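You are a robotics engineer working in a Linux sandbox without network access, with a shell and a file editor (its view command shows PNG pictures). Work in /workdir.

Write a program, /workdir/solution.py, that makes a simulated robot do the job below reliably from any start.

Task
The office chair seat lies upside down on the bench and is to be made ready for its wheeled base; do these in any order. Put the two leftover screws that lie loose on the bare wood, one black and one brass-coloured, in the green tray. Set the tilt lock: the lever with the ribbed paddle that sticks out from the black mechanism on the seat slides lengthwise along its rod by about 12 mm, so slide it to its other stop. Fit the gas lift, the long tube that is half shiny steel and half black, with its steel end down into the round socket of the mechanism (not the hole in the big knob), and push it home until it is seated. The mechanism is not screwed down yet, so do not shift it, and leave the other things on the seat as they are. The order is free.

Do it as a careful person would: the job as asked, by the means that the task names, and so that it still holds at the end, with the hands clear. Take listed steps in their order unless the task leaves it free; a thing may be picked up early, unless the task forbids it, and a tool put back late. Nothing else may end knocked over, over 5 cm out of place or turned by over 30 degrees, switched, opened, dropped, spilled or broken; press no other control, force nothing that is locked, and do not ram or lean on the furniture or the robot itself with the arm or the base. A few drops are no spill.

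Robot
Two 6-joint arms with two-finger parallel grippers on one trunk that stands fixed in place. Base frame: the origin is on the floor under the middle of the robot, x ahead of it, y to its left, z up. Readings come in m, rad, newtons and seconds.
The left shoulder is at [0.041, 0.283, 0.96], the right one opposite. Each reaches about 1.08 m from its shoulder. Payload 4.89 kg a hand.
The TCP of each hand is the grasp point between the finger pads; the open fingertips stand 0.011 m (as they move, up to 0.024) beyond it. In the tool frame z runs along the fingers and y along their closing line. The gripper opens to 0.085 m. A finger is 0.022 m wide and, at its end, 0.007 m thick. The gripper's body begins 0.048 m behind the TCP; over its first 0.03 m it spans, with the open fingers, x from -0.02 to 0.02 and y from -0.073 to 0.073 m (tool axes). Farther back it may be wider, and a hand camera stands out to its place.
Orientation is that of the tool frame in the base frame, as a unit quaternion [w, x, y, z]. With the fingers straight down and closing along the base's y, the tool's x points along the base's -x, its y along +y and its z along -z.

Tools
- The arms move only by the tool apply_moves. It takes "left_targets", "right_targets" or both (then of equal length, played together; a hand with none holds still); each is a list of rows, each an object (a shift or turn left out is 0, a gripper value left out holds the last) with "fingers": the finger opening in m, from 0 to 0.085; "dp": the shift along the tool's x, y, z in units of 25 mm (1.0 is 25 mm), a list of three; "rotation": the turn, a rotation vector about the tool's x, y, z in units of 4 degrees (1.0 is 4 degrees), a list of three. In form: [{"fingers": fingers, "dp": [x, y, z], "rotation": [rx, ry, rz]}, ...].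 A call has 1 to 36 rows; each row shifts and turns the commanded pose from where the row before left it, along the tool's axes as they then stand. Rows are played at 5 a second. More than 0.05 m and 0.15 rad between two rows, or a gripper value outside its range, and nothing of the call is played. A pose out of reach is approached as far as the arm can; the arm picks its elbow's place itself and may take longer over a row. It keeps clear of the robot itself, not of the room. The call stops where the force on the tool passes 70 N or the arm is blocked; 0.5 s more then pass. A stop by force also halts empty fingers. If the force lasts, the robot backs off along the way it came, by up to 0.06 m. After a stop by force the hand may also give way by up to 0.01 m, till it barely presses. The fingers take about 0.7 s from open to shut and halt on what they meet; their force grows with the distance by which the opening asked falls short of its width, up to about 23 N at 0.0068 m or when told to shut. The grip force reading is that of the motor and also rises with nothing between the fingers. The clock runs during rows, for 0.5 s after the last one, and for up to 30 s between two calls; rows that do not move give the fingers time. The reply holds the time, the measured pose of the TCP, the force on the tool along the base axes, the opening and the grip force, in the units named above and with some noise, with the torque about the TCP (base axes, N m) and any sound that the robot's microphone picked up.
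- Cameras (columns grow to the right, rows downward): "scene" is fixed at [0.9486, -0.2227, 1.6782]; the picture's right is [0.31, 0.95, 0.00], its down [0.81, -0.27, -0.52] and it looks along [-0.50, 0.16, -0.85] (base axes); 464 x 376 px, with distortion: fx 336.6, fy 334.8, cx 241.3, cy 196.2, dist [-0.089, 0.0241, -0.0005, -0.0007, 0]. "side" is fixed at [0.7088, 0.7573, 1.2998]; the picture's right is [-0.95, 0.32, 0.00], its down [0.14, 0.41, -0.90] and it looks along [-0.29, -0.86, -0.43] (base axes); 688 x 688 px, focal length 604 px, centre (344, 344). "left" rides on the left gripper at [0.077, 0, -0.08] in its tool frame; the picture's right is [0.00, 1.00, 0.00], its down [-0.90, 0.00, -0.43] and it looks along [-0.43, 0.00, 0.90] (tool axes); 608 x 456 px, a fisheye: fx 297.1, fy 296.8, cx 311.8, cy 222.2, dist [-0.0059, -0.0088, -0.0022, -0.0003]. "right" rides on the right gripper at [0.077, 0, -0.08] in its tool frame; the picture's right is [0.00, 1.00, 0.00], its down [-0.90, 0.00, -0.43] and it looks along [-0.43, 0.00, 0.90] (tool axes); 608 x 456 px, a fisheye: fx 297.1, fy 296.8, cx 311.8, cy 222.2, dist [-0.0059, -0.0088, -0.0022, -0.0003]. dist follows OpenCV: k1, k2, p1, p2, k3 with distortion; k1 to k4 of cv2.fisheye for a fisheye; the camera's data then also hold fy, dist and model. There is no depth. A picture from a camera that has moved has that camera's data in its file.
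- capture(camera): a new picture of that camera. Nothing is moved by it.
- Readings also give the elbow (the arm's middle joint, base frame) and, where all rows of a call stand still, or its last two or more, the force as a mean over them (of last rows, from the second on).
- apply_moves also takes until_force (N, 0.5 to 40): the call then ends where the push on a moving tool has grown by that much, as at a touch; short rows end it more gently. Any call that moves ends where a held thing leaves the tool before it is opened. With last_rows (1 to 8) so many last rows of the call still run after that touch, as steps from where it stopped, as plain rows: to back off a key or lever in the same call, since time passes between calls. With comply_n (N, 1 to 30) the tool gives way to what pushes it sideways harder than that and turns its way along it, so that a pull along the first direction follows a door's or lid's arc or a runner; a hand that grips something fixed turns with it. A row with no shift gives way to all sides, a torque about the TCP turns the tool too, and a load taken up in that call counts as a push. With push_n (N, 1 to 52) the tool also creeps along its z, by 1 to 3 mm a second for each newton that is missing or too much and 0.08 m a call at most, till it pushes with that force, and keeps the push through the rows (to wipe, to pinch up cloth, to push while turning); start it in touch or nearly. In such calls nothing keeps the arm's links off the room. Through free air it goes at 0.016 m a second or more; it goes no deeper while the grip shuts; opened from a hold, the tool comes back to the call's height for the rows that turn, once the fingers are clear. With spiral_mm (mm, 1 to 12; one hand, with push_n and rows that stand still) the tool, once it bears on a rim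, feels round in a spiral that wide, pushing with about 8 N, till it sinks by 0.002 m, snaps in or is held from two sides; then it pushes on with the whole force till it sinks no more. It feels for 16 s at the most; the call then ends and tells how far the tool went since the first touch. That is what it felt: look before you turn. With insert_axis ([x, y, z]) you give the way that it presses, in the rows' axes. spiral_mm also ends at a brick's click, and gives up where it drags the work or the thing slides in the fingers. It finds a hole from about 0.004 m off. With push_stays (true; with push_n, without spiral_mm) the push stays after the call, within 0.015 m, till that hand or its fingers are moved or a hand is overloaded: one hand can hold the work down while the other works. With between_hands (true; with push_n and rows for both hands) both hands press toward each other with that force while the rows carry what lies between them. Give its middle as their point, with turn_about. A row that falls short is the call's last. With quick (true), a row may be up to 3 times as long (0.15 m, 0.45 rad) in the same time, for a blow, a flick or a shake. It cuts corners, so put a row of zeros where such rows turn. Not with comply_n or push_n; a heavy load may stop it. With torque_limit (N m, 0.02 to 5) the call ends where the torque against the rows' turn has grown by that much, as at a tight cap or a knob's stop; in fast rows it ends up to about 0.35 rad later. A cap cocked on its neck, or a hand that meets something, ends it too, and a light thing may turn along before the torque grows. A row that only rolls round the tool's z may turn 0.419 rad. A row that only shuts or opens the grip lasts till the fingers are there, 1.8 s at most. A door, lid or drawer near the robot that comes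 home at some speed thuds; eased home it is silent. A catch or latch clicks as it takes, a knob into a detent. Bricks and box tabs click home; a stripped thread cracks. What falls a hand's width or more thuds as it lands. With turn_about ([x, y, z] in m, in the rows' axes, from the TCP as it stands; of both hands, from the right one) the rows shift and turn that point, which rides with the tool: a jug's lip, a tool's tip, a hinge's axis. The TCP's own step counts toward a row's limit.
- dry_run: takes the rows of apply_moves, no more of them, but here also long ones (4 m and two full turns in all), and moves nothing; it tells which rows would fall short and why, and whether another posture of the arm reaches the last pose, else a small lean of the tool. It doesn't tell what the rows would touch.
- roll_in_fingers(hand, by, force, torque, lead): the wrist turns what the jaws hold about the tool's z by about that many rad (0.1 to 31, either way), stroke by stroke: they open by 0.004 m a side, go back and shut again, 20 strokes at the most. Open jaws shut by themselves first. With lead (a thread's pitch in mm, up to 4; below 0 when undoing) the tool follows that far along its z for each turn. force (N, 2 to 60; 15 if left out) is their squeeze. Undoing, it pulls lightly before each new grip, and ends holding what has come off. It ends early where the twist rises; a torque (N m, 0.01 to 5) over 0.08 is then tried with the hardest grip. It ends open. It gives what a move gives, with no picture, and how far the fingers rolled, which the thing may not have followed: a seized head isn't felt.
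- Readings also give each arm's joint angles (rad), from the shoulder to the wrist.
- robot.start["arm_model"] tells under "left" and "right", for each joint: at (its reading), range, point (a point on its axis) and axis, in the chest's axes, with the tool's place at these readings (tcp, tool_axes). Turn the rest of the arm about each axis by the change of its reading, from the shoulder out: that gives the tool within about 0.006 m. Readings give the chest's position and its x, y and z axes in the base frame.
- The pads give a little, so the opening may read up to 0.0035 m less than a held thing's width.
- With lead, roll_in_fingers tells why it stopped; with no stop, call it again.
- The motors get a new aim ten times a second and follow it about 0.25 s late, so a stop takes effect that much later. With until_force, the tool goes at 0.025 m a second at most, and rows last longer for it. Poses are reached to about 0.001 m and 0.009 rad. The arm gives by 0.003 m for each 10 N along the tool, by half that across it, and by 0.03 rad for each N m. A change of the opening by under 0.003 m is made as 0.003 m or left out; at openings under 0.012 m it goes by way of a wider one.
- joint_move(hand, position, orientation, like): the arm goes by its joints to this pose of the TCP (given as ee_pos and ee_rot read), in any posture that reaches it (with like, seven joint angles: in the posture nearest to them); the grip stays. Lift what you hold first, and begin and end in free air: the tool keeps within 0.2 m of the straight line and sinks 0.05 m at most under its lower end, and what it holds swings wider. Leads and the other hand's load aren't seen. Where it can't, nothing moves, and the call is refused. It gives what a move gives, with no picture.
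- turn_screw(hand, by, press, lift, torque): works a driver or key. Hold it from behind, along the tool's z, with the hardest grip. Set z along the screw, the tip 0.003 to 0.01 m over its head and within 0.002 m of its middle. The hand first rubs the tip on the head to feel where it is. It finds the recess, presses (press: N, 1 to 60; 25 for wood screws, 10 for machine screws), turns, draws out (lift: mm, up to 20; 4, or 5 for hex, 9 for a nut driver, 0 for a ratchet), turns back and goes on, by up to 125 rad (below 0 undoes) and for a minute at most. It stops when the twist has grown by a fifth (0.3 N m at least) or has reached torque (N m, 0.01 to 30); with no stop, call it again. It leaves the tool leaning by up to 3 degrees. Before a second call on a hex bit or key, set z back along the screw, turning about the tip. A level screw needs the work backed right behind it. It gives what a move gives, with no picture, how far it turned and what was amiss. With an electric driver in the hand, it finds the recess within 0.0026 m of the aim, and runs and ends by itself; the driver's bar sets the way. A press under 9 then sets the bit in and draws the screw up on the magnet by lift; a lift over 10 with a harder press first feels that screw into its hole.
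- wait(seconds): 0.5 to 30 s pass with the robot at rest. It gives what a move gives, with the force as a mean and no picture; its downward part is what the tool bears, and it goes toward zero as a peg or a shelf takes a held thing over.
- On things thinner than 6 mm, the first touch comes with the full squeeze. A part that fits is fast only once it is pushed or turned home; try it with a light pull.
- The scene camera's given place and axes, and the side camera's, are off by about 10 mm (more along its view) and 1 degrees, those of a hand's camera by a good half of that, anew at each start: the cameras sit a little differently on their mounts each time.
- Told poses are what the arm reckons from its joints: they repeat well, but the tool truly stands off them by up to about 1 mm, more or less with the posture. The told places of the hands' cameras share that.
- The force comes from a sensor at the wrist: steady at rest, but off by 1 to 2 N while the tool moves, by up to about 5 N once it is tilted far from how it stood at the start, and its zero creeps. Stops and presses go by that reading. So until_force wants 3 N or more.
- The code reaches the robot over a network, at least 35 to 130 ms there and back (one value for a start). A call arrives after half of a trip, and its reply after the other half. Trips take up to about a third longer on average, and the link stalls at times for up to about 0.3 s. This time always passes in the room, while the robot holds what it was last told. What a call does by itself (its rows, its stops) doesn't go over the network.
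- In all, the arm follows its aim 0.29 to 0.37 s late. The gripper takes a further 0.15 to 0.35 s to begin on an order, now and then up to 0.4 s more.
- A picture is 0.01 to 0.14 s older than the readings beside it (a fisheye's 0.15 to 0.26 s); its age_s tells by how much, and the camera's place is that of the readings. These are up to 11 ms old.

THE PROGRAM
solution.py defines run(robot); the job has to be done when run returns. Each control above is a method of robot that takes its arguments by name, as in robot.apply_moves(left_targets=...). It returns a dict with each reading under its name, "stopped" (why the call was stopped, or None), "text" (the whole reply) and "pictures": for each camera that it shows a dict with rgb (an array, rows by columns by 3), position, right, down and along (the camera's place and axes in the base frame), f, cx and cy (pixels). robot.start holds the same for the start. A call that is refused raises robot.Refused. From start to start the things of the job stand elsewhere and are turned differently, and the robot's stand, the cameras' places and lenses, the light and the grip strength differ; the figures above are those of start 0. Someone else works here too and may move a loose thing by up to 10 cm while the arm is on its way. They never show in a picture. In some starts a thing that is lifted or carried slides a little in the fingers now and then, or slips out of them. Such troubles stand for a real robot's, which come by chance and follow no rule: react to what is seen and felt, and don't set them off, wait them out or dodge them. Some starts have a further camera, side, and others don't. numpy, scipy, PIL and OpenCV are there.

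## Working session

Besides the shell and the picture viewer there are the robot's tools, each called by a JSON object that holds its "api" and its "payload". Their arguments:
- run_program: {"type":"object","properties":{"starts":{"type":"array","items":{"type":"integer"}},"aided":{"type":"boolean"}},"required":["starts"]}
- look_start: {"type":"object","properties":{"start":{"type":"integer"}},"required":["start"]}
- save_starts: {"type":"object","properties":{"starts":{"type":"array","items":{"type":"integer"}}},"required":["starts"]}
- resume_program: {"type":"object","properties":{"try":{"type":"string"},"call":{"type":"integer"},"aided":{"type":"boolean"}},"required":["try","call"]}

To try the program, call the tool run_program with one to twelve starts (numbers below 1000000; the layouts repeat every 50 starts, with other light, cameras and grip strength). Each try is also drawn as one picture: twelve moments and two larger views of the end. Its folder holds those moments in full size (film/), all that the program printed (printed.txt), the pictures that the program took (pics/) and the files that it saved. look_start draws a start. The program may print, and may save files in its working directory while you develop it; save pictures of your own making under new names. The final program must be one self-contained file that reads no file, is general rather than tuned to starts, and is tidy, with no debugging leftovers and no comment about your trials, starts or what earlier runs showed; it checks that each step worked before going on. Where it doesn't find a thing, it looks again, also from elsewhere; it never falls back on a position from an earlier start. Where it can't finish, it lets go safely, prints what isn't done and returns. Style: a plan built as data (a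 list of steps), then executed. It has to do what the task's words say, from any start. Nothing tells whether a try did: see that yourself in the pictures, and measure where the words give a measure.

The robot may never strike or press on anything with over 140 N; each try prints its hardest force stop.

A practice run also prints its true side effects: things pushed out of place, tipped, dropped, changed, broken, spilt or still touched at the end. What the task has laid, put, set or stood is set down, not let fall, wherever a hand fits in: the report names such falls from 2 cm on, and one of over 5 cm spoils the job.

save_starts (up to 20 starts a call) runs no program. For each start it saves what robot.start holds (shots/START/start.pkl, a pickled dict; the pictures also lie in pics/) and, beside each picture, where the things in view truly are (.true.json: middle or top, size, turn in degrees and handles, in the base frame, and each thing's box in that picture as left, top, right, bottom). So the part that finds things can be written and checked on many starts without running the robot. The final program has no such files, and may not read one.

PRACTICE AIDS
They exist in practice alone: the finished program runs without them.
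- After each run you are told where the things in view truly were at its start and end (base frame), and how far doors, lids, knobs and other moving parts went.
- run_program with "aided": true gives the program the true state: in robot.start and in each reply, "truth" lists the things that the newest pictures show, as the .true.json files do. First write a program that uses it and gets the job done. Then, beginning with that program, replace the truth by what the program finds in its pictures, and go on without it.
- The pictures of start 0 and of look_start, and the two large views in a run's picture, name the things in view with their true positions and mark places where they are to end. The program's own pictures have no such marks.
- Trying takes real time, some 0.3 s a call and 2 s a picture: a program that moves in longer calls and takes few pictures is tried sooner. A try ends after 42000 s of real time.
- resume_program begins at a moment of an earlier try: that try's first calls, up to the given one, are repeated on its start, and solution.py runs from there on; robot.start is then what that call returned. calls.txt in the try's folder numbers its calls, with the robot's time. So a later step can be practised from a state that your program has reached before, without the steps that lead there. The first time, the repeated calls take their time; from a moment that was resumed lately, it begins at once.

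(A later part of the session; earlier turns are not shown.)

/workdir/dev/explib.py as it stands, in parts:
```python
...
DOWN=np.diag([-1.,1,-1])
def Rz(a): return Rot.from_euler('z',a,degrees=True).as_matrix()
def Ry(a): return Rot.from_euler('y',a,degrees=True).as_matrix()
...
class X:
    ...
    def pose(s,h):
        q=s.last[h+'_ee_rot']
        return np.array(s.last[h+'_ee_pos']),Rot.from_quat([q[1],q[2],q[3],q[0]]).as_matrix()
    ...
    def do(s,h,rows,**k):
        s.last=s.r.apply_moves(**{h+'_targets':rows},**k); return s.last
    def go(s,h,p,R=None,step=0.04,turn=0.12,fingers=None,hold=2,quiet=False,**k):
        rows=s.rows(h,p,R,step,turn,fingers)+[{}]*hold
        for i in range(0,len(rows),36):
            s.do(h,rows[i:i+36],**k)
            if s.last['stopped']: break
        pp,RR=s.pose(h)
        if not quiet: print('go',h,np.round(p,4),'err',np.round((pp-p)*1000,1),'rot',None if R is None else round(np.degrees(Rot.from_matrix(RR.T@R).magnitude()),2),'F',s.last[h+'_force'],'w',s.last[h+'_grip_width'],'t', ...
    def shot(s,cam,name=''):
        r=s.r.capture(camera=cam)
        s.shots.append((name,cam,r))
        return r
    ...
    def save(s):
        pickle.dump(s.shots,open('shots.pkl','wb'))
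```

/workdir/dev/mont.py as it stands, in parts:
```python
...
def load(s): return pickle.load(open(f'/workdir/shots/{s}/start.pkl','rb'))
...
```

{"api": "resume_program", "payload": {"try": "007_start0", "call": 17, "aided": true}}

```text
start 0: the program ran to its end; ended at 122 s after 55 calls; force stops 0; side effects: lift swivel is still touched; picture: runs/008_start0/film.png
truly, at the start (base frame, m): extra long blackened cross-head screw middle [0.415, -0.035, 0.754], turned -90.0 degrees; green parts tray middle [0.28, -0.208, 0.762], turned -65.0 degrees; brass-coloured cross-head screw middle [0.221, 0.031, 0.764], turned 9.0 degrees; tilt housing middle [0.782, -0.053, 0.856], turned to -0.0 degrees (shut 0.0, open 14.0); cross-head screw middle [0.615, -0.265, 0.815], turned -90.0 degrees; height lever middle [0.824, -0.265, 0.87], turned to -0.0 degrees (shut 0.0, open 25.0); scrap of clear wrapping film middle [0.566, -0.225, 0.83], its own corners [[0.546, -0.188, 0.825], [0.536, -0.257, 0.825], [0.585, -0.259, 0.825], [0.594, -0.201, 0.825]], 87% lying open; cross-head screw middle [0.749, -0.274, 0.815], turned -90.0 degrees; left front armrest thread middle [0.575, 0.15, 0.79], slid to -0.0 (shut 0.0, open 0.0); cross-head screw middle [0.708, 0.14, 0.815], turned -90.0 degrees; gas lift sleeve middle [0.629, 0.266, 0.775], turned to 0.0 degrees (shut 0.0, open 360.0); gas lift middle [0.485, 0.266, 0.775], turned 90.0 degrees; sliding end of the gas lift middle [0.68, 0.266, 0.775], slid to 0.0005 (shut 0.0, open 0.085); black screwdriver middle [0.643, -0.17, 0.838], turned -147.0 degrees; long cross-head screw middle [0.656, -0.008, 0.829], turned -37.0 degrees; cross-head screw middle [0.759, 0.063, 0.829], turned 62.0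 degrees
truly, at the end (base frame, m): extra long blackened cross-head screw middle [0.415, -0.035, 0.754], turned -90.0 degrees; green parts tray middle [0.28, -0.208, 0.762], turned -65.0 degrees; brass-coloured cross-head screw middle [0.221, 0.031, 0.764], turned 9.0 degrees; tilt housing middle [0.782, -0.053, 0.856], turned to -0.0 degrees (shut 0.0, open 14.0); sliding end of the gas lift middle [0.819, -0.052, 1.204], slid to -0.0 (shut 0.0, open 0.085); gas lift sleeve middle [0.819, -0.052, 1.154], turned to -0.0 degrees (shut 0.0, open 360.0); gas lift middle [0.819, -0.053, 1.009], turned 64.0 degrees; tilt tension knob middle [0.74, -0.047, 0.911], turned to 360.0 degrees (shut 0.0, open 1080.0); tilt mechanism middle [0.811, -0.053, 0.847], turned -94.0 degrees; washer middle [0.833, -0.121, 0.826], turned -90.0 degrees; cross-head screw middle [0.807, 0.029, 0.829], turned -17.0 degrees; extra long cross-head screw middle [0.787, 0.033, 0.829], turned -18.0 degrees; short cross-head screw middle [0.823, 0.043, 0.83], turned 15.0 degrees; washer middle [0.849, 0.033, 0.826], turned -90.0 degrees; cross-head screw middle [0.773, 0.04, 0.829], turned -11.0 degrees; cross-head screw middle [0.754, 0.042, 0.829], turned 18.0 degrees
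truly, parts that move: tilt housing turns from 0 (shut) to 14 (open) degrees: -0 at the start, -0 to -0 on the way, -0 at the end; height lever turns from 0 (shut) to 25 (open) degrees: -0 at the start, -0 to -0 on the way, -0 at the end; left front armrest thread slides from 0 (shut) to 0 (open) mm: -0 at the start, -0 to -0 on the way, -0 at the end; gas lift sleeve turns from 0 (shut) to 360 (open) degrees: 0 at the start, 0 to 0 on the way, -0 at the end; sliding end of the gas lift slides from 0 (shut) to 85 (open) mm: 0.5 at the start, -0 to 0.5 on the way, -0 at the end; tilt tension knob turns from 0 (shut) to 1080 (open) degrees: 360 at the start, 360 to 360 on the way, 360 at the end; rear right plate thread slides from 0 (shut) to 0 (open) mm: -0 at the start, -0 to -0 on the way, -0 at the end
t [-1.8  0.7 -6.2] [ 3.6  3.9 13.8] 13.8 []
left [-1.8  0.8 -6.8] [ 3.7  3.9 15.1] 15.08 []
left [-2.3  1.1 -7.5] [ 3.7  4.2 16.6] 16.56 []
[('gas lift sle', [0.817, -0.052, 1.13], -0.0), ('gas lift', [0.819, -0.053, 0.985], None), ('sliding end ', [0.817, -0.051, 1.18], -0.0)]
left [-1.5  0.8 -6.9] [ 3.6  4.1 15.1] 15.1 []
left [-1.7  0.9 -6.1] [ 3.6  4.  13. ] 12.96 []
left [-1.3  0.6 -5.6] [ 3.8  3.9 10.9] 10.94 []
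left [-1.2  0.7 -4.5] [3.6 3.9 9.1] 9.12 []
left [-0.9  0.5 -3.5] [3.8 3.5 6.6] 6.56 []
left [-1.4  0.7 -2.6] [4.2 3.2 4.4] 4.44 []
left [-1.2  0.6 -1.5] [4.5 3.  1.7] 1.7 []
left [-0.9  0.5 -1.3] [ 4.4  3.  -1.8] -1.85 []
left [-0.2  0.2 -0.2] [ 4.   3.2 -8.5] -8.48 []
left [-0.6  0.6  1.9] [ 3.8  3.7 -9.2] -9.21 []
[('gas lift sle', [0.82, -0.053, 1.14], 0.0), ('gas lift', [0.82, -0.053, 0.995], None), ('sliding end ', [0.82, -0.053, 1.19], 0.0)]
left [-0.3  0.2  0.3] [ 3.8  3.9 -9.1] -9.13 []
left [-0.9  0.2 -1.1] [ 4.1  3.6 -6.7] -6.72 []
left [-1.   0.3 -1.3] [4.  3.7 0.6] 0.55 []
right [ -6.   -3.7 174.1] [-0.3 -0.9  8.5] -5.04 []
right [ -6.3  -3.5 173.3] [ 0.8 -1.2 15.2] -10.12 []
right [ -7.1  -3.7 172.3] [ 1.4 -0.8 20.9] -13.78 []
right [ -7.5  -3.6 171.4] [ 1.9 -0.8 25.8] -15.68 []
right [ -8.   -4.1 169.7] [ 1.7 -0.7 31. ] -17.79 []
right [ -8.6  -4.2 168.9] [ 2.  -0.7 35.9] -19.93 []
right [ -9.7  -4.7 167.7] [ 3.2 -0.3 41.5] -21.47 []
right [-10.1  -4.3 167.4] [ 3.3 -0.3 48.5] -21.67 []
right [-11.4  -4.7 167.2] [ 3.9 -0.4 55.8] -21.9 []
[('sliding end ', [0.815, -0.053, 1.179], 0.0), ('gas lift sle', [0.816, -0.053, 1.129], -0.0), ('gas lift', [0.818, -0.054, 0.984], None)]
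go right [ 0.8141 -0.0566  1.297 ] err [  8.6   1.8 -29.4] rot 3.77 F [-0.5, -1.1, -0.6] w 0.0 t 106.8 None []
[('gas lift sle', [0.819, -0.052, 1.136], -0.0), ('gas lift', [0.82, -0.053, 0.992], None), ('sliding end ', [0.819, -0.052, 1.187], 0.0)]
left [-0.7  0.4 -0.5] [ 4.5  4.3 -6.3] -6.27 []
left [-1.3  0.6  1.5] [ 3.9  4.3 -9.1] -9.12 []
left [-0.5  0.6  3.5] [ 3.9  4.2 -9.2] -9.16 []
left [-0.9  0.3  5.5] [ 4.   4.2 -9.3] -9.3 []
left [-1.3  0.5  7.5] [ 4.2  4.  -9. ] -8.99 []
left [-0.8  1.   9.3] [ 4.3  4.  -9.1] -9.11 []
left [-0.7  0.8 11.2] [ 4.1  4.3 -9.2] -9.25 []
left [-0.8  0.9 13.5] [ 3.9  4.1 -8.9] -8.91 []
left [-0.7  0.6 15.4] [ 4.1  4.  -8.9] -8.92 []
left [-0.9  0.7 17.2] [ 4.   3.7 -9. ] -8.95 []
[('sliding end ', [0.819, -0.052, 1.204], -0.0), ('gas lift sle', [0.819, -0.052, 1.154], -0.0), ('gas lift', [0.819, -0.053, 1.009], None)]
```

```bash
cd /workdir; head -14 runs/008_start0/printed.txt | cut -c1-150; cat runs/008_start0/calls.txt | head -3
```

```text
left [-0.5  0.2 -1.4] [ 4.2  4.  -7.4] -7.45 []
left [-0.4  0.2 -1.4] [ 4.1  4.1 -2.7] -2.7 []
left [-0.6  0.3 -1.9] [4.1 4.1 2. ] 2.0 []
left [-0.7  0.5 -2.8] [4.5 4.  4.2] 4.25 []
left [-1.1  0.4 -3.6] [4.2 4.2 6.1] 6.07 []
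left [-0.9  0.4 -4.1] [4.2 4.1 6.9] 6.87 []
left [-1.2  0.6 -4.4] [3.8 4.  9. ] 9.04 []
left [-1.5  0.7 -5.1] [ 4.   3.8 10.8] 10.76 []
left [-1.7  0.7 -5.7] [ 3.6  3.8 12.4] 12.45 []
left [-1.8  0.7 -6.2] [ 3.6  3.9 13.8] 13.8 []
left [-1.8  0.8 -6.8] [ 3.7  3.9 15.1] 15.08 []
left [-2.3  1.1 -7.5] [ 3.7  4.2 16.6] 16.56 []
[('gas lift sle', [0.817, -0.052, 1.13], -0.0), ('gas lift', [0.819, -0.053, 0.985], None), ('sliding end ', [0.817, -0.051, 1.18], -0.0)]
left [-1.5  0.8 -6.9] [ 3.6  4.1 15.1] 15.1 []
1 2.7 s apply_moves
2 4.6 s apply_moves
3 6.0 s apply_moves
```

```bash
cd /workdir
cat dev/explib.py > solution.py; cat >> solution.py <<'E'
def snd(x): return [l for l in x.last['text'].split('\n') if not l.startswith(('left','right','time','chest'))]
def tr(r): return [(t['name'][:12],t['centre'],t.get('now')) for t in r['truth'] if 'gas' in t['name']]
def run(robot):
    x=X(robot)
    x.do('left',[{}]*3)
    U=Rz(-35)@Ry(-90)@Ry(20)@DOWN
    P=np.array([0.8206,-0.0525,1.1034])
    for dx in (-3,-2,-1,0,1,2):
        line=[]
        for dy in (-4,-3,-2,-1,0,1,2):
            Q=P+np.array([dx,dy,0])/1000
            x.go('left',Q+[0,0,0.006],U,step=0.02,quiet=True)
            x.go('left',Q+[0,0,-0.034],U,step=0.004,until_force=4,quiet=True)
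            p,R=x.pose('left')
            tip=p+R@U.T@[0,0,-0.226]-(P-[0,0,0.226])
            line.append('%5.1f %4.1f %5.1f%s'%(*(tip*1000),'*' if snd(x) and 'heard' in str(snd(x)) else ''))
            x.go('left',p+[0,0,0.004-(p-P)[2]],None,step=0.02,quiet=True,until_force=12,hold=0)
            if x.last['stopped']: line.append('HELD')
        print(dx,' | '.join(line))
    x.save()
E
```

```text
(no output)
```

{"api": "resume_program", "payload": {"try": "007_start0", "call": 15}}

```text
start 0: the program ran to its end; ended at 254 s after 127 calls; force stops 0; side effects: lift swivel is still touched; picture: runs/009_start0/film.png
truly, at the start (base frame, m): extra long blackened cross-head screw middle [0.415, -0.035, 0.754], turned -90.0 degrees; green parts tray middle [0.28, -0.208, 0.762], turned -65.0 degrees; brass-coloured cross-head screw middle [0.221, 0.031, 0.764], turned 9.0 degrees; tilt housing middle [0.782, -0.053, 0.856], turned to -0.0 degrees (shut 0.0, open 14.0); cross-head screw middle [0.615, -0.265, 0.815], turned -90.0 degrees; height lever middle [0.824, -0.265, 0.87], turned to -0.0 degrees (shut 0.0, open 25.0); scrap of clear wrapping film middle [0.566, -0.225, 0.83], its own corners [[0.546, -0.188, 0.825], [0.536, -0.257, 0.825], [0.585, -0.259, 0.825], [0.594, -0.201, 0.825]], 87% lying open; cross-head screw middle [0.749, -0.274, 0.815], turned -90.0 degrees; left front armrest thread middle [0.575, 0.15, 0.79], slid to -0.0 (shut 0.0, open 0.0); cross-head screw middle [0.708, 0.14, 0.815], turned -90.0 degrees; gas lift sleeve middle [0.629, 0.266, 0.775], turned to 0.0 degrees (shut 0.0, open 360.0); gas lift middle [0.485, 0.266, 0.775], turned 90.0 degrees; sliding end of the gas lift middle [0.68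, 0.266, 0.775], slid to 0.0005 (shut 0.0, open 0.085); black screwdriver middle [0.643, -0.17, 0.838], turned -147.0 degrees; long cross-head screw middle [0.656, -0.008, 0.829], turned -37.0 degrees; cross-head screw middle [0.759, 0.063, 0.829], turned 62.0 degrees
truly, at the end (base frame, m): extra long blackened cross-head screw middle [0.415, -0.035, 0.754], turned -90.0 degrees; green parts tray middle [0.28, -0.208, 0.762], turned -65.0 degrees; brass-coloured cross-head screw middle [0.221, 0.031, 0.764], turned 9.0 degrees; tilt housing middle [0.782, -0.053, 0.856], turned to -0.0 degrees (shut 0.0, open 14.0); gas lift sleeve middle [0.825, -0.052, 1.171], turned to 0.0 degrees (shut 0.0, open 360.0); gas lift middle [0.821, -0.049, 1.026], turned 64.0 degrees; sliding end of the gas lift middle [0.826, -0.053, 1.221], slid to 0.0002 (shut 0.0, open 0.085); tilt tension knob middle [0.74, -0.047, 0.911], turned to 360.0 degrees (shut 0.0, open 1080.0); washer middle [0.833, -0.121, 0.826], turned -90.0 degrees; tilt mechanism middle [0.811, -0.053, 0.847], turned -94.0 degrees; height lever middle [0.824, -0.265, 0.87], turned to -0.0 degrees (shut 0.0, open 25.0); chair seat middle [0.77, -0.06, 0.787], turned -90.0 degrees; rear right plate thread middle [0.916, -0.147, 0.79], slid to -0.0 (shut 0.0, open 0.0); cross-head screw middle [0.807, 0.029, 0.829], turned -17.0 degrees; washer middle [0.849, 0.033, 0.826], turned -90.0 degrees; extra long cross-head screw middle [0.787, 0.033, 0.829], turned -18.0 degrees
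truly, parts that move: tilt housing turns from 0 (shut) to 14 (open) degrees: -0 at the start, -0 to -0 on the way, -0 at the end; height lever turns from 0 (shut) to 25 (open) degrees: -0 at the start, -0 to -0 on the way, -0 at the end; left front armrest thread slides from 0 (shut) to 0 (open) mm: -0 at the start, -0 to -0 on the way, -0 at the end; gas lift sleeve turns from 0 (shut) to 360 (open) degrees: 0 at the start, 0 to 0 on the way, 0 at the end; sliding end of the gas lift slides from 0 (shut) to 85 (open) mm: 0.5 at the start, 0.2 to 0.5 on the way, 0.2 at the end; tilt tension knob turns from 0 (shut) to 1080 (open) degrees: 360 at the start, 360 to 360 on the way, 360 at the end; rear right plate thread slides from 0 (shut) to 0 (open) mm: -0 at the start, -0 to -0 on the way, -0 at the end
-3  -3.1 -4.9  -8.2 |  -3.6 -4.3  -7.9 |  -3.3 -2.4  -7.8 |  -1.9 -1.7 -31.3 |  -2.0 -0.7 -31.4 |  -1.7  0.1 -31.3 |  -2.5  2.3  -8.1
-2  -1.6 -4.2  -7.9 |  -2.2 -3.5  -7.9 |  -0.3 -2.1 -31.5 |  -1.2 -0.5 -31.2 |  -0.6 -0.7 -30.7 |  -1.8  1.0  -7.6 |  -1.4  1.5  -7.5
-1  -1.3 -4.3  -7.5 |  -1.0 -2.4 -31.1 |   1.5 -2.3 -31.0 |  -0.9 -1.3 -30.9 |  -1.3  0.0  -7.7 |  -1.0  1.6  -7.8 |  -1.4  2.3  -7.7
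0   0.4 -4.2  -7.5 |   1.5 -2.8 -30.9 |   0.5 -2.0 -30.9 |  -1.7 -0.5  -7.8 |   1.3 -0.3  -7.5 |   0.2  1.0  -7.7 |  -0.1  2.1  -7.6
1   1.3 -4.0 -30.7 |   1.4 -3.0 -31.0 |   1.4 -2.3 -30.8 |   0.9 -0.5  -7.7 |   1.0 -0.3  -7.6 |   1.0  0.5  -7.4 |   1.9  1.4  -7.6
2   1.3 -3.0 -31.5 |   0.8 -3.4  -8.1 |   1.0 -2.5  -7.8 |   2.3 -2.4  -7.6 |  -0.1 -0.0  -7.5 |   2.7  1.1  -7.5 |   2.5  2.3  -7.5
```

```bash
cd /workdir
cat dev/explib.py > solution.py; cat >> solution.py <<'E'
def snd(x): return [l for l in x.last['text'].split('\n') if not l.startswith(('left','right','time','chest'))]
def tr(r): return [(t['name'][:12],t['centre'],t.get('now')) for t in r['truth'] if 'gas' in t['name']]
def run(robot):
    x=X(robot)
    x.do('left',[{}]*3)
    S=np.array([0.8205,-0.0535,0.877])
    p0,U=x.pose('left')
    def step(h,dz):
        R=x.pose(h)[1]
        x.do(h,[{'dp':list(R.T@[0,0,dz/0.025])},{},{},{}])
        F=np.array(x.last[h+'_mean force'])
        print(h,np.round((x.pose(h)[0]-p0)*1000,1),F.round(1),x.last['left_mean force'][2],snd(x))
        return F[2]
    step('left',-0.002)
    x.do('left',[{'fingers':0.056}]+[{}]*4)
    print(tr(x.shot('right','p')),x.last['left_mean force'])
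    R=Rz(30)@Ry(-85)@DOWN
    d=R[:,2]*[1,1,0]
    x.go('right',[0.72,-0.28,1.15],Rz(60)@Ry(-40)@DOWN,quiet=True)
    x.go('right',S+[0,0,0.40]-d*0.15,R,fingers=0,quiet=True)
    x.go('right',S+[0,0,0.40]-d*0.008,R,quiet=True)
    x.go('right',S+[0,0,0.34]-d*0.008,R,step=0.004,until_force=4,quiet=True)
    for i in range(22):
        if step('right',-0.003)>55: break
    print(tr(x.shot('right','p')))
    for i in range(22):
        if step('right',0.005)<0.5: break
    print(tr(x.shot('right','p')))
    x.go('right',S+[0,0,0.42]-d*0.008,R)
    print(tr(x.shot('side','in')))
    x.save()
E
```

```text
(no output)
```

{"api": "resume_program", "payload": {"try": "007_start0", "call": 17, "aided": true}}

```text
start 0: the program ran to its end; ended at 91 s after 33 calls; force stops 0; side effects: lift swivel is still touched; picture: runs/010_start0/film.png
truly, at the start (base frame, m): extra long blackened cross-head screw middle [0.415, -0.035, 0.754], turned -90.0 degrees; green parts tray middle [0.28, -0.208, 0.762], turned -65.0 degrees; brass-coloured cross-head screw middle [0.221, 0.031, 0.764], turned 9.0 degrees; tilt housing middle [0.782, -0.053, 0.856], turned to -0.0 degrees (shut 0.0, open 14.0); cross-head screw middle [0.615, -0.265, 0.815], turned -90.0 degrees; height lever middle [0.824, -0.265, 0.87], turned to -0.0 degrees (shut 0.0, open 25.0); scrap of clear wrapping film middle [0.566, -0.225, 0.83], its own corners [[0.546, -0.188, 0.825], [0.536, -0.257, 0.825], [0.585, -0.259, 0.825], [0.594, -0.201, 0.825]], 87% lying open; cross-head screw middle [0.749, -0.274, 0.815], turned -90.0 degrees; left front armrest thread middle [0.575, 0.15, 0.79], slid to -0.0 (shut 0.0, open 0.0); cross-head screw middle [0.708, 0.14, 0.815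], turned -90.0 degrees; gas lift sleeve middle [0.629, 0.266, 0.775], turned to 0.0 degrees (shut 0.0, open 360.0); gas lift middle [0.485, 0.266, 0.775], turned 90.0 degrees; sliding end of the gas lift middle [0.68, 0.266, 0.775], slid to 0.0005 (shut 0.0, open 0.085); black screwdriver middle [0.643, -0.17, 0.838], turned -147.0 degrees; long cross-head screw middle [0.656, -0.008, 0.829], turned -37.0 degrees; cross-head screw middle [0.759, 0.063, 0.829], turned 62.0 degrees
truly, at the end (base frame, m): extra long blackened cross-head screw middle [0.415, -0.035, 0.754], turned -90.0 degrees; green parts tray middle [0.28, -0.208, 0.762], turned -65.0 degrees; brass-coloured cross-head screw middle [0.221, 0.031, 0.764], turned 9.0 degrees; tilt housing middle [0.782, -0.053, 0.856], turned to -0.0 degrees (shut 0.0, open 14.0); gas lift sleeve middle [0.806, -0.04, 1.136], turned to 0.0 degrees (shut 0.0, open 360.0); gas lift middle [0.813, -0.047, 0.991], turned 63.0 degrees; sliding end of the gas lift middle [0.803, -0.037, 1.186], slid to 0.0 (shut 0.0, open 0.085); tilt tension knob middle [0.74, -0.047, 0.911], turned to 360.0 degrees (shut 0.0, open 1080.0); tilt mechanism middle [0.811, -0.053, 0.847], turned -94.0 degrees; washer middle [0.833, -0.121, 0.826], turned -90.0 degrees; cross-head screw middle [0.807, 0.029, 0.829], turned -17.0 degrees; extra long cross-head screw middle [0.787, 0.033, 0.829], turned -18.0 degrees; short cross-head screw middle [0.823, 0.043, 0.83], turned 15.0 degrees; washer middle [0.849, 0.033, 0.826], turned -90.0 degrees; cross-head screw middle [0.773, 0.04, 0.829], turned -11.0 degrees; cross-head screw middle [0.754, 0.042, 0.829], turned 18.0 degrees
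truly, parts that move: tilt housing turns from 0 (shut) to 14 (open) degrees: -0 at the start, -0 to -0 on the way, -0 at the end; height lever turns from 0 (shut) to 25 (open) degrees: -0 at the start, -0 to -0 on the way, -0 at the end; left front armrest thread slides from 0 (shut) to 0 (open) mm: -0 at the start, -0 to -0 on the way, -0 at the end; gas lift sleeve turns from 0 (shut) to 360 (open) degrees: 0 at the start, 0 to 0 on the way, 0 at the end; sliding end of the gas lift slides from 0 (shut) to 85 (open) mm: 0.5 at the start, 0 to 0.5 on the way, 0 at the end; tilt tension knob turns from 0 (shut) to 1080 (open) degrees: 360 at the start, 360 to 360 on the way, 360 at the end; rear right plate thread slides from 0 (shut) to 0 (open) mm: -0 at the start, -0 to -0 on the way, -0 at the end
left [-0.5  0.2 -1.4] [ 4.1  3.9 -7.4] -7.37 []
[('gas lift sle', [0.807, -0.04, 1.135], -0.0), ('gas lift', [0.814, -0.047, 0.991], None), ('sliding end ', [0.805, -0.038, 1.186], 0.0004)] [4.21, 3.94, -0.87]
right [ -7.2  -5.2 169.4] [-0.6 -1.3  5.6] -0.49 []
right [ -6.8  -5.1 168.2] [-0.9 -1.2  8.6] -0.05 []
right [ -7.1  -5.5 166.8] [-0.9 -1.  12.4] -0.2 []
right [ -7.1  -5.3 164.5] [-0.9 -1.6 13.8] -0.74 []
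right [ -7.5  -5.2 163.9] [-0.4 -1.8 16.9] -1.69 []
right [ -8.   -5.3 162.6] [ 0.5 -2.  21.1] -3.07 []
right [ -8.1  -5.8 161.7] [ 0.4 -1.5 24.3] -3.01 []
right [ -9.   -5.8 161.7] [ 1.1 -1.4 29.7] -2.71 []
right [ -9.6  -6.1 161.6] [ 1.4 -1.3 35.8] -3.07 []
right [-10.1  -6.1 161.5] [ 1.2 -1.6 41.6] -3.4 []
right [-11.   -6.5 161.1] [ 1.8 -1.5 47.4] -3.93 []
right [-11.5  -6.9 160.9] [ 1.8 -1.  51.3] -4.39 []
right [-12.3  -6.6 160.8] [ 1.9 -1.4 56.9] -5.27 []
[('gas lift sle', [0.802, -0.04, 1.128], 0.0), ('sliding end ', [0.799, -0.038, 1.178], 0.0005), ('gas lift', [0.812, -0.047, 0.984], None)]
right [-11.1  -6.4 160.7] [ 1.4 -1.3 48.2] -4.45 []
right [-10.   -6.  160.9] [ 1.2 -1.8 38.5] -3.83 []
right [ -8.8  -6.1 161. ] [ 0.7 -2.1 28.7] -3.14 []
right [ -8.   -5.9 161.5] [-0.3 -2.8 20.4] -2.08 []
right [ -7.9  -6.  162.9] [-0.4 -2.6 14.5] 0.15 []
right [ -6.6  -5.7 164.7] [-0.4 -2.6  7.3] 2.91 []
right [ -6.2  -5.3 166.4] [-0.1 -2.7  2.4] 3.55 []
right [ -5.8  -5.1 171.4] [-0.6 -1.4 -0.4] 1.85 []
[('sliding end ', [0.803, -0.037, 1.186], 0.0), ('gas lift sle', [0.806, -0.04, 1.135], 0.0), ('gas lift', [0.813, -0.047, 0.991], None)]
go right [ 0.8136 -0.0575  1.297 ] err [-0.7  0.1 -0.6] rot 0.41 F [-0.7, -1.0, -1.0] w 0.0 t 91.0 None []
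[('gas lift sle', [0.806, -0.04, 1.136], 0.0), ('gas lift', [0.813, -0.047, 0.991], None), ('sliding end ', [0.803, -0.037, 1.186], 0.0)]
```

```bash
cd /workdir; head -16 runs/010_start0/printed.txt | cut -c1-170
```

```text
left [-0.5  0.2 -1.4] [ 4.1  3.9 -7.4] -7.37 []
[('gas lift sle', [0.807, -0.04, 1.135], -0.0), ('gas lift', [0.814, -0.047, 0.991], None), ('sliding end ', [0.805, -0.038, 1.186], 0.0004)] [4.21, 3.94, -0.87]
right [ -7.2  -5.2 169.4] [-0.6 -1.3  5.6] -0.49 []
right [ -6.8  -5.1 168.2] [-0.9 -1.2  8.6] -0.05 []
right [ -7.1  -5.5 166.8] [-0.9 -1.  12.4] -0.2 []
right [ -7.1  -5.3 164.5] [-0.9 -1.6 13.8] -0.74 []
right [ -7.5  -5.2 163.9] [-0.4 -1.8 16.9] -1.69 []
right [ -8.   -5.3 162.6] [ 0.5 -2.  21.1] -3.07 []
right [ -8.1  -5.8 161.7] [ 0.4 -1.5 24.3] -3.01 []
right [ -9.   -5.8 161.7] [ 1.1 -1.4 29.7] -2.71 []
right [ -9.6  -6.1 161.6] [ 1.4 -1.3 35.8] -3.07 []
right [-10.1  -6.1 161.5] [ 1.2 -1.6 41.6] -3.4 []
right [-11.   -6.5 161.1] [ 1.8 -1.5 47.4] -3.93 []
right [-11.5  -6.9 160.9] [ 1.8 -1.  51.3] -4.39 []
right [-12.3  -6.6 160.8] [ 1.9 -1.4 56.9] -5.27 []
[('gas lift sle', [0.802, -0.04, 1.128], 0.0), ('sliding end ', [0.799, -0.038, 1.178], 0.0005), ('gas lift', [0.812, -0.047, 0.984], None)]
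```

```bash
cd /workdir
python3 - <<'E'
import pickle,glob
seen={}
for f in sorted(glob.glob('runs/*/shots.pkl')):
    for n,c,r in pickle.load(open(f,'rb')):
        for t in r.get('truth',[]):
            seen[t['name']]=t
for n,t in seen.items():
    if 'screw' in n or 'washer' in n or 'thread' in n or 'film' in n: continue
    print(t)
E
ls runs/010_start0/film; python3 -c "
import cv2; im=cv2.imread('runs/010_start0/film.png'); print(im.shape); cv2.imwrite('v/a.png',im[-im.shape[0]*2//5:])"
```

```text
{'name': 'green parts tray', 'centre': [0.28, -0.208, 0.762], 'size': [0.13, 0.09, 0.025], 'yaw': -65.0, 'tilt': 0, 'foot_top_z': [0.75, 0.775]}
{'name': 'tilt housing', 'centre': [0.782, -0.053, 0.856], 'moves': 'turns', 'axis': [0.06, 1.0, 0.0], 'pivot': [0.8, -0.052, 0.853], 'now': -0.0, 'shut_open': [0.0, 14.0]}
{'name': 'height lever', 'centre': [0.824, -0.265, 0.87], 'handles': [[0.841, -0.299, 0.896]], 'moves': 'turns', 'axis': [0.08, 1.0, -0.03], 'pivot': [0.817, -0.259, 0.865], 'now': -0.0, 'shut_open': [0.0, 25.0]}
{'name': 'gas lift', 'centre': [0.813, -0.047, 0.991], 'size': [0.028, 0.028, 0.29], 'yaw': 63.0, 'tilt': 4, 'foot_top_z': [0.845, 1.137]}
{'name': 'gas lift sleeve', 'centre': [0.806, -0.04, 1.136], 'moves': 'turns', 'axis': [-0.05, 0.05, 1.0], 'pivot': [0.804, -0.038, 1.167], 'now': 0.0, 'shut_open': [0.0, 360.0]}
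{'name': 'sliding end of the gas lift', 'centre': [0.803, -0.037, 1.186], 'moves': 'slides', 'axis': [0.05, -0.05, -1.0], 'now': 0.0, 'shut_open': [0.0, 0.085]}
{'name': 'tilt tension knob', 'centre': [0.74, -0.047, 0.911], 'handles': [[0.74, -0.047, 0.927]], 'moves': 'turns', 'axis': [0.0, 0.0, -1.0], 'pivot': [0.74, -0.047, 0.915], 'now': 360.0, 'shut_open': [0.0, 1080.0]}
{'name': 'tilt mechanism', 'centre': [0.811, -0.053, 0.847], 'size': [0.198, 0.254, 0.044], 'yaw': -94.0, 'tilt': 0, 'foot_top_z': [0.825, 0.868]}
{'name': 'chair seat', 'centre': [0.77, -0.06, 0.787], 'size': [0.495, 0.518, 0.075], 'yaw': -90.0, 'tilt': 0, 'foot_top_z': [0.75, 0.825]}
{'name': 'tilt lock slide of the height lever', 'centre': [0.843, 0.003, 0.861], 'handles': [[0.814, -0.267, 0.865]], 'moves': 'slides', 'axis': [0.06, 1.0, 0.0], 'now': 0.012, 'shut_open': [0.0, 0.012]}
{'name': 'gas lift release pin', 'centre': [0.336, 0.266, 0.775], 'moves': 'slides', 'axis': [1.0, 0.0, 0.0], 'now': -0.0, 'shut_open': [0.0, 0.007]}
{'name': 'cotton rag', 'centre': [0.8, 0.411, 0.756], 'corners': [[0.885, 0.381, 0.753], [0.872, 0.459, 0.753], [0.715, 0.439, 0.753], [0.726, 0.361, 0.753]], 'top_z': 0.761, 'own_corners': [[0.715, 0.439, 0.753], [0.716, 0.437, 0.759], [0.874, 0.456, 0.759], [0.872, 0.459, 0.753]], 'lies_open': 0.54}
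00_38s.png
01_44s.png
02_50s.png
03_50s.png
04_58s.png
05_64s.png
06_70s.png
07_76s.png
08_82s.png
09_82s.png
10_88s.png
11_91s.png
(1000, 1280, 3)
```

View /workdir/v/a.png

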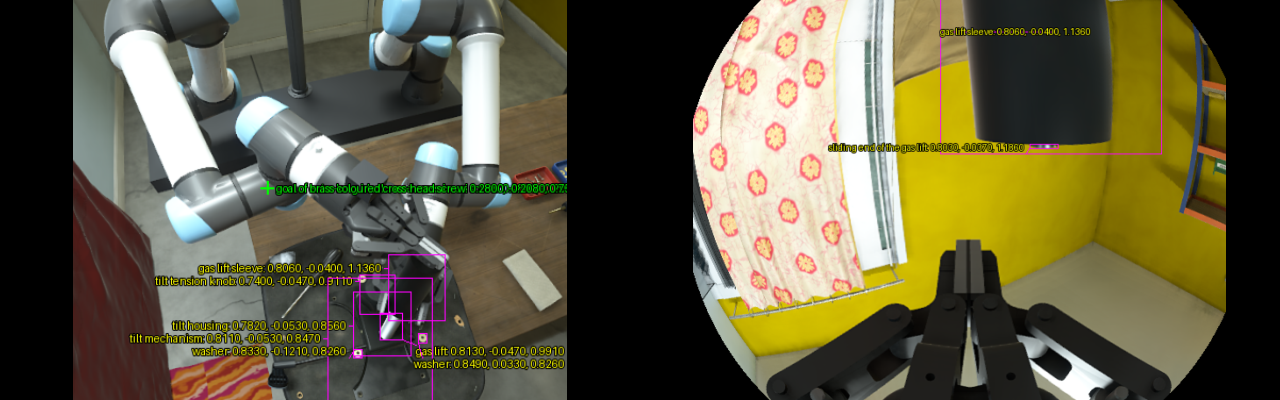

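```bash
cd /workdir
cat dev/explib.py > solution.py; cat >> solution.py <<'E'
def snd(x): return [l for l in x.last['text'].split('\n') if not l.startswith(('left','right','time','chest'))]
def tr(r): return [(t['name'][:12],t['centre'],t.get('now')) for t in r['truth'] if 'gas' in t['name']]
def run(robot):
    x=X(robot)
    x.do('left',[{}]*3)
    S=np.array([0.8205,-0.0535,0.877])
    p0,U=x.pose('left')
    def step(h,dz):
        R=x.pose(h)[1]
        x.do(h,[{'dp':list(R.T@[0,0,dz/0.025])},{},{},{}])
        F=np.array(x.last[h+'_mean force'])
        print(h,np.round((x.pose(h)[0]-p0)*1000,1),F.round(1),x.last['left_mean force'][2],snd(x))
        return F[2]
    step('left',-0.003)
    ax=np.array([0.06,1,0]);ax/=np.linalg.norm(ax)
    P=np.array([0.817,-0.259,0.865])+ax*0.025
    R=Rot.from_rotvec(ax*np.radians(-15)).as_matrix()@Rz(90-4.6)@DOWN
    x.go('right',P-R[:,2]*0.12,R,fingers=0.04,quiet=True)
    x.go('right',P-R[:,2]*0.008,R,step=0.02,quiet=True)
    x.do('right',[{'fingers':0}]+[{}]*4)
    x.do('right',[{'dp':list(R.T@ax*0.001/0.025)}]*14+[{}]*3);print(x.pose('right')[0]-P,x.last['right_force'],snd(x))
    x.do('right',[{'fingers':0.04}]+[{}]*4)
    x.go('right',P-R[:,2]*0.12,R,quiet=True)
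    step('left',0.008)
    for i in range(20):
        if step('left',-0.002)>17: break
    print(tr(x.shot('side','p')))
    for i in range(16):
        if step('left',0.003)<-15: break
    print(tr(x.shot('side','p')))
    x.save()
E
```

```text
(no output)
```

{"api": "resume_program", "payload": {"try": "007_start0", "call": 17, "aided": true}}

```text
start 0: the program ran to its end; ended at 105 s after 39 calls; force stops 0; side effects: lift swivel is still touched; picture: runs/011_start0/film.png
truly, at the start (base frame, m): extra long blackened cross-head screw middle [0.415, -0.035, 0.754], turned -90.0 degrees; green parts tray middle [0.28, -0.208, 0.762], turned -65.0 degrees; brass-coloured cross-head screw middle [0.221, 0.031, 0.764], turned 9.0 degrees; tilt housing middle [0.782, -0.053, 0.856], turned to -0.0 degrees (shut 0.0, open 14.0); cross-head screw middle [0.615, -0.265, 0.815], turned -90.0 degrees; height lever middle [0.824, -0.265, 0.87], turned to -0.0 degrees (shut 0.0, open 25.0); scrap of clear wrapping film middle [0.566, -0.225, 0.83], its own corners [[0.546, -0.188, 0.825], [0.536, -0.257, 0.825], [0.585, -0.259, 0.825], [0.594, -0.201, 0.825]], 87% lying open; cross-head screw middle [0.749, -0.274, 0.815], turned -90.0 degrees; left front armrest thread middle [0.575, 0.15, 0.79], slid to -0.0 (shut 0.0, open 0.0); cross-head screw middle [0.708, 0.14, 0.815], turned -90.0 degrees; gas lift sleeve middle [0.629, 0.266, 0.775], turned to 0.0 degrees (shut 0.0, open 360.0); gas lift middle [0.485, 0.266, 0.775], turned 90.0 degrees; sliding end of the gas lift middle [0.68, 0.266, 0.775], slid to 0.0005 (shut 0.0, open 0.085); black screwdriver middle [0.643, -0.17, 0.838], turned -147.0 degrees; long cross-head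 screw middle [0.656, -0.008, 0.829], turned -37.0 degrees; cross-head screw middle [0.759, 0.063, 0.829], turned 62.0 degrees
truly, at the end (base frame, m): extra long blackened cross-head screw middle [0.415, -0.035, 0.754], turned -90.0 degrees; green parts tray middle [0.28, -0.208, 0.762], turned -65.0 degrees; brass-coloured cross-head screw middle [0.221, 0.031, 0.764], turned 9.0 degrees; tilt lock slide of the height lever middle [0.843, 0.002, 0.861], slid to 0.012 (shut 0.0, open 0.012); tilt housing middle [0.782, -0.053, 0.856], turned to -0.0 degrees (shut 0.0, open 14.0); gas lift sleeve middle [0.821, -0.053, 1.166], turned to -0.0 degrees (shut 0.0, open 360.0); gas lift middle [0.821, -0.053, 1.021], turned 64.0 degrees; sliding end of the gas lift middle [0.821, -0.053, 1.216], slid to -0.0 (shut 0.0, open 0.085); height lever middle [0.824, -0.253, 0.87], turned to -0.0 degrees (shut 0.0, open 25.0); cross-head screw middle [0.749, -0.274, 0.815], turned -90.0 degrees; washer middle [0.833, -0.121, 0.826], turned -90.0 degrees; tilt tension knob middle [0.74, -0.046, 0.911], turned to 360.0 degrees (shut 0.0, open 1080.0); right rear armrest thread middle [0.877, -0.27, 0.79], slid to -0.0 (shut 0.0, open 0.0); tilt mechanism middle [0.811, -0.053, 0.847], turned -94.0 degrees; front right plate thread middle [0.695, -0.131, 0.79], slid to -0.0 (shut 0.0, open 0.0); cross-head screw middle [0.615, -0.265, 0.815], turned -90.0 degrees
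truly, parts that move: tilt housing turns from 0 (shut) to 14 (open) degrees: -0 at the start, -0 to -0 on the way, -0 at the end; height lever turns from 0 (shut) to 25 (open) degrees: -0 at the start, -0 to -0 on the way, -0 at the end; left front armrest thread slides from 0 (shut) to 0 (open) mm: -0 at the start, -0 to -0 on the way, -0 at the end; gas lift sleeve turns from 0 (shut) to 360 (open) degrees: 0 at the start, 0 to 0 on the way, -0 at the end; sliding end of the gas lift slides from 0 (shut) to 85 (open) mm: 0.5 at the start, -0 to 0.5 on the way, -0 at the end; tilt tension knob turns from 0 (shut) to 1080 (open) degrees: 360 at the start, 360 to 360 on the way, 360 at the end; rear right plate thread slides from 0 (shut) to 0 (open) mm: -0 at the start, -0 to -0 on the way, -0 at the end; right rear armrest thread slides from 0 (shut) to 0 (open) mm: -0 at the start, -0 to -0 on the way, -0 at the end
left [-0.7  0.3 -1.4] [ 4.1  3.9 -4.7] -4.67 []
[-0.00089731  0.01224488  0.0074    ] [1.1, -6.3, 0.4] ['heard: click']
left [0.  0.3 4.5] [ 3.9  4.2 -9. ] -9.05 []
left [0.2 0.1 2.9] [ 3.9  4.4 -9. ] -8.98 []
left [-0.2  0.2  0.9] [ 4.   4.  -8.7] -8.68 []
left [-0.5  0.1 -1. ] [ 4.2  4.1 -9. ] -8.98 []
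left [-0.3  0.  -1.4] [ 4.4  4.3 -4.9] -4.88 []
left [-0.6  0.2 -2.1] [4.2 4.1 2.6] 2.58 []
left [-1.   0.5 -2.9] [4.4 4.  4.8] 4.83 []
left [-1.3  0.5 -3.9] [4.6 3.8 6.9] 6.93 []
left [-1.8  0.6 -4.5] [3.8 3.7 9.2] 9.2 []
left [-1.5  0.7 -5.7] [ 3.5  3.9 11.8] 11.84 []
left [-1.7  0.7 -6.4] [ 3.6  3.9 14.1] 14.09 []
left [-2.1  0.8 -7.1] [ 3.7  3.7 15.9] 15.87 []
left [-1.9  0.6 -8.1] [ 3.6  3.8 18.1] 18.11 []
[('gas lift sle', [0.818, -0.052, 1.13], -0.0), ('gas lift', [0.819, -0.053, 0.985], None), ('sliding end ', [0.817, -0.052, 1.18], -0.0)]
left [-2.   0.7 -7.1] [ 3.9  3.9 15.6] 15.61 []
left [-1.4  0.7 -5.6] [ 4.   4.1 11.8] 11.81 []
left [-1.1  0.4 -4.3] [4.5 3.8 8.6] 8.57 []
left [-0.6  0.3 -3.1] [4.4 3.6 5.8] 5.82 []
left [-0.7  0.1 -1.9] [5.  3.6 2.9] 2.86 []
left [-0.4  0.3 -1. ] [ 4.9  3.6 -2.5] -2.49 []
left [0.3 0.1 1.5] [ 4.   3.9 -9. ] -9.04 []
left [-0.3  0.1  4.4] [ 4.1  3.9 -9.4] -9.37 []
left [ 0.4 -0.2  7.5] [ 4.   3.8 -9.4] -9.37 []
left [-0.1  0.  10.8] [ 4.2  4.  -9.6] -9.58 []
left [ 0.4 -0.3 13.4] [ 4.4  3.9 -9.6] -9.63 []
left [ 0.  -0.2 16.6] [ 3.9  3.5 -9.4] -9.36 []
left [ 0.5  0.5 19.3] [ 3.9  4.  -9.4] -9.39 []
left [ 0.   0.7 22.4] [ 3.8  3.8 -9. ] -8.96 []
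left [ 0.2  0.5 25.4] [ 4.1  3.8 -9.3] -9.32 []
left [ 0.6  0.2 28.4] [ 3.8  4.2 -9.1] -9.13 []
[('gas lift sle', [0.821, -0.053, 1.166], -0.0), ('gas lift', [0.821, -0.053, 1.021], None), ('sliding end ', [0.821, -0.053, 1.216], -0.0)]
```

```bash
cd /workdir; head -8 runs/011_start0/printed.txt | cut -c1-170
```

```text
left [-0.7  0.3 -1.4] [ 4.1  3.9 -4.7] -4.67 []
[-0.00089731  0.01224488  0.0074    ] [1.1, -6.3, 0.4] ['heard: click']
left [0.  0.3 4.5] [ 3.9  4.2 -9. ] -9.05 []
left [0.2 0.1 2.9] [ 3.9  4.4 -9. ] -8.98 []
left [-0.2  0.2  0.9] [ 4.   4.  -8.7] -8.68 []
left [-0.5  0.1 -1. ] [ 4.2  4.1 -9. ] -8.98 []
left [-0.3  0.  -1.4] [ 4.4  4.3 -4.9] -4.88 []
left [-0.6  0.2 -2.1] [4.2 4.1 2.6] 2.58 []
```

```bash
cd /workdir
cat dev/explib.py > solution.py; cat >> solution.py <<'E'
def snd(x): return [l for l in x.last['text'].split('\n') if not l.startswith(('left','right','time','chest'))]
def tr(r): return [(t['name'][:12],t['centre'],t.get('now'),t.get('axis')) for t in r['truth'] if 'gas' in t['name']]
def run(robot):
    x=X(robot)
    x.do('left',[{}]*3)
    S=np.array([0.8205,-0.0535,0.877])
    p0,U=x.pose('left')
    def step(h,dz,fix=True):
        p,R=x.pose(h)
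        d=np.array([0,0,dz])
        if h=='left' and fix: d[:2]=(np.array([0.8205,-0.054])-p[:2])*0.8
        x.do(h,[{'dp':list(R.T@d/0.025)},{},{},{}])
        F=np.array(x.last[h+'_mean force'])
        print(h,np.round((x.pose(h)[0]-p0)*1000,1),F.round(1),x.last['left_mean force'][2],snd(x))
        return F[2]
    for i in range(20):
        if step('left',-0.003)>16: break
    step('left',0);step('left',0)
    print(tr(x.shot('side','p')))
    R=Rz(30)@Ry(-85)@DOWN
    d=R[:,2]*[1,1,0]
    x.go('right',[0.72,-0.28,1.15],Rz(60)@Ry(-40)@DOWN,quiet=True)
    x.go('right',S+[0,0,0.40]-d*0.15,R,fingers=0,quiet=True)
    x.go('right',S+[0,0,0.40]-d*0.002,R,quiet=True)
    x.go('right',S+[0,0,0.34]-d*0.002,R,step=0.004,until_force=4,quiet=True)
    for i in range(22):
        x.do('right',[{'dp':list(R.T@(d*0.001+[0,0,-0.004])/0.025)},{},{},{}])
        F=x.last['right_mean force'];print(np.round((x.pose('right')[0]-p0)*1000,1),F,x.last['left_mean force'][2],snd(x))
        if F[2]>56: break
    print(tr(x.shot('side','p')))
    x.go('right',S+[0,0,0.42]-d*0.008,R,step=0.01)
    for i in range(16):
        if step('left',0.003)<-15: break
    print(tr(x.shot('side','p')))
    x.save()
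E
```

```text
(no output)
```

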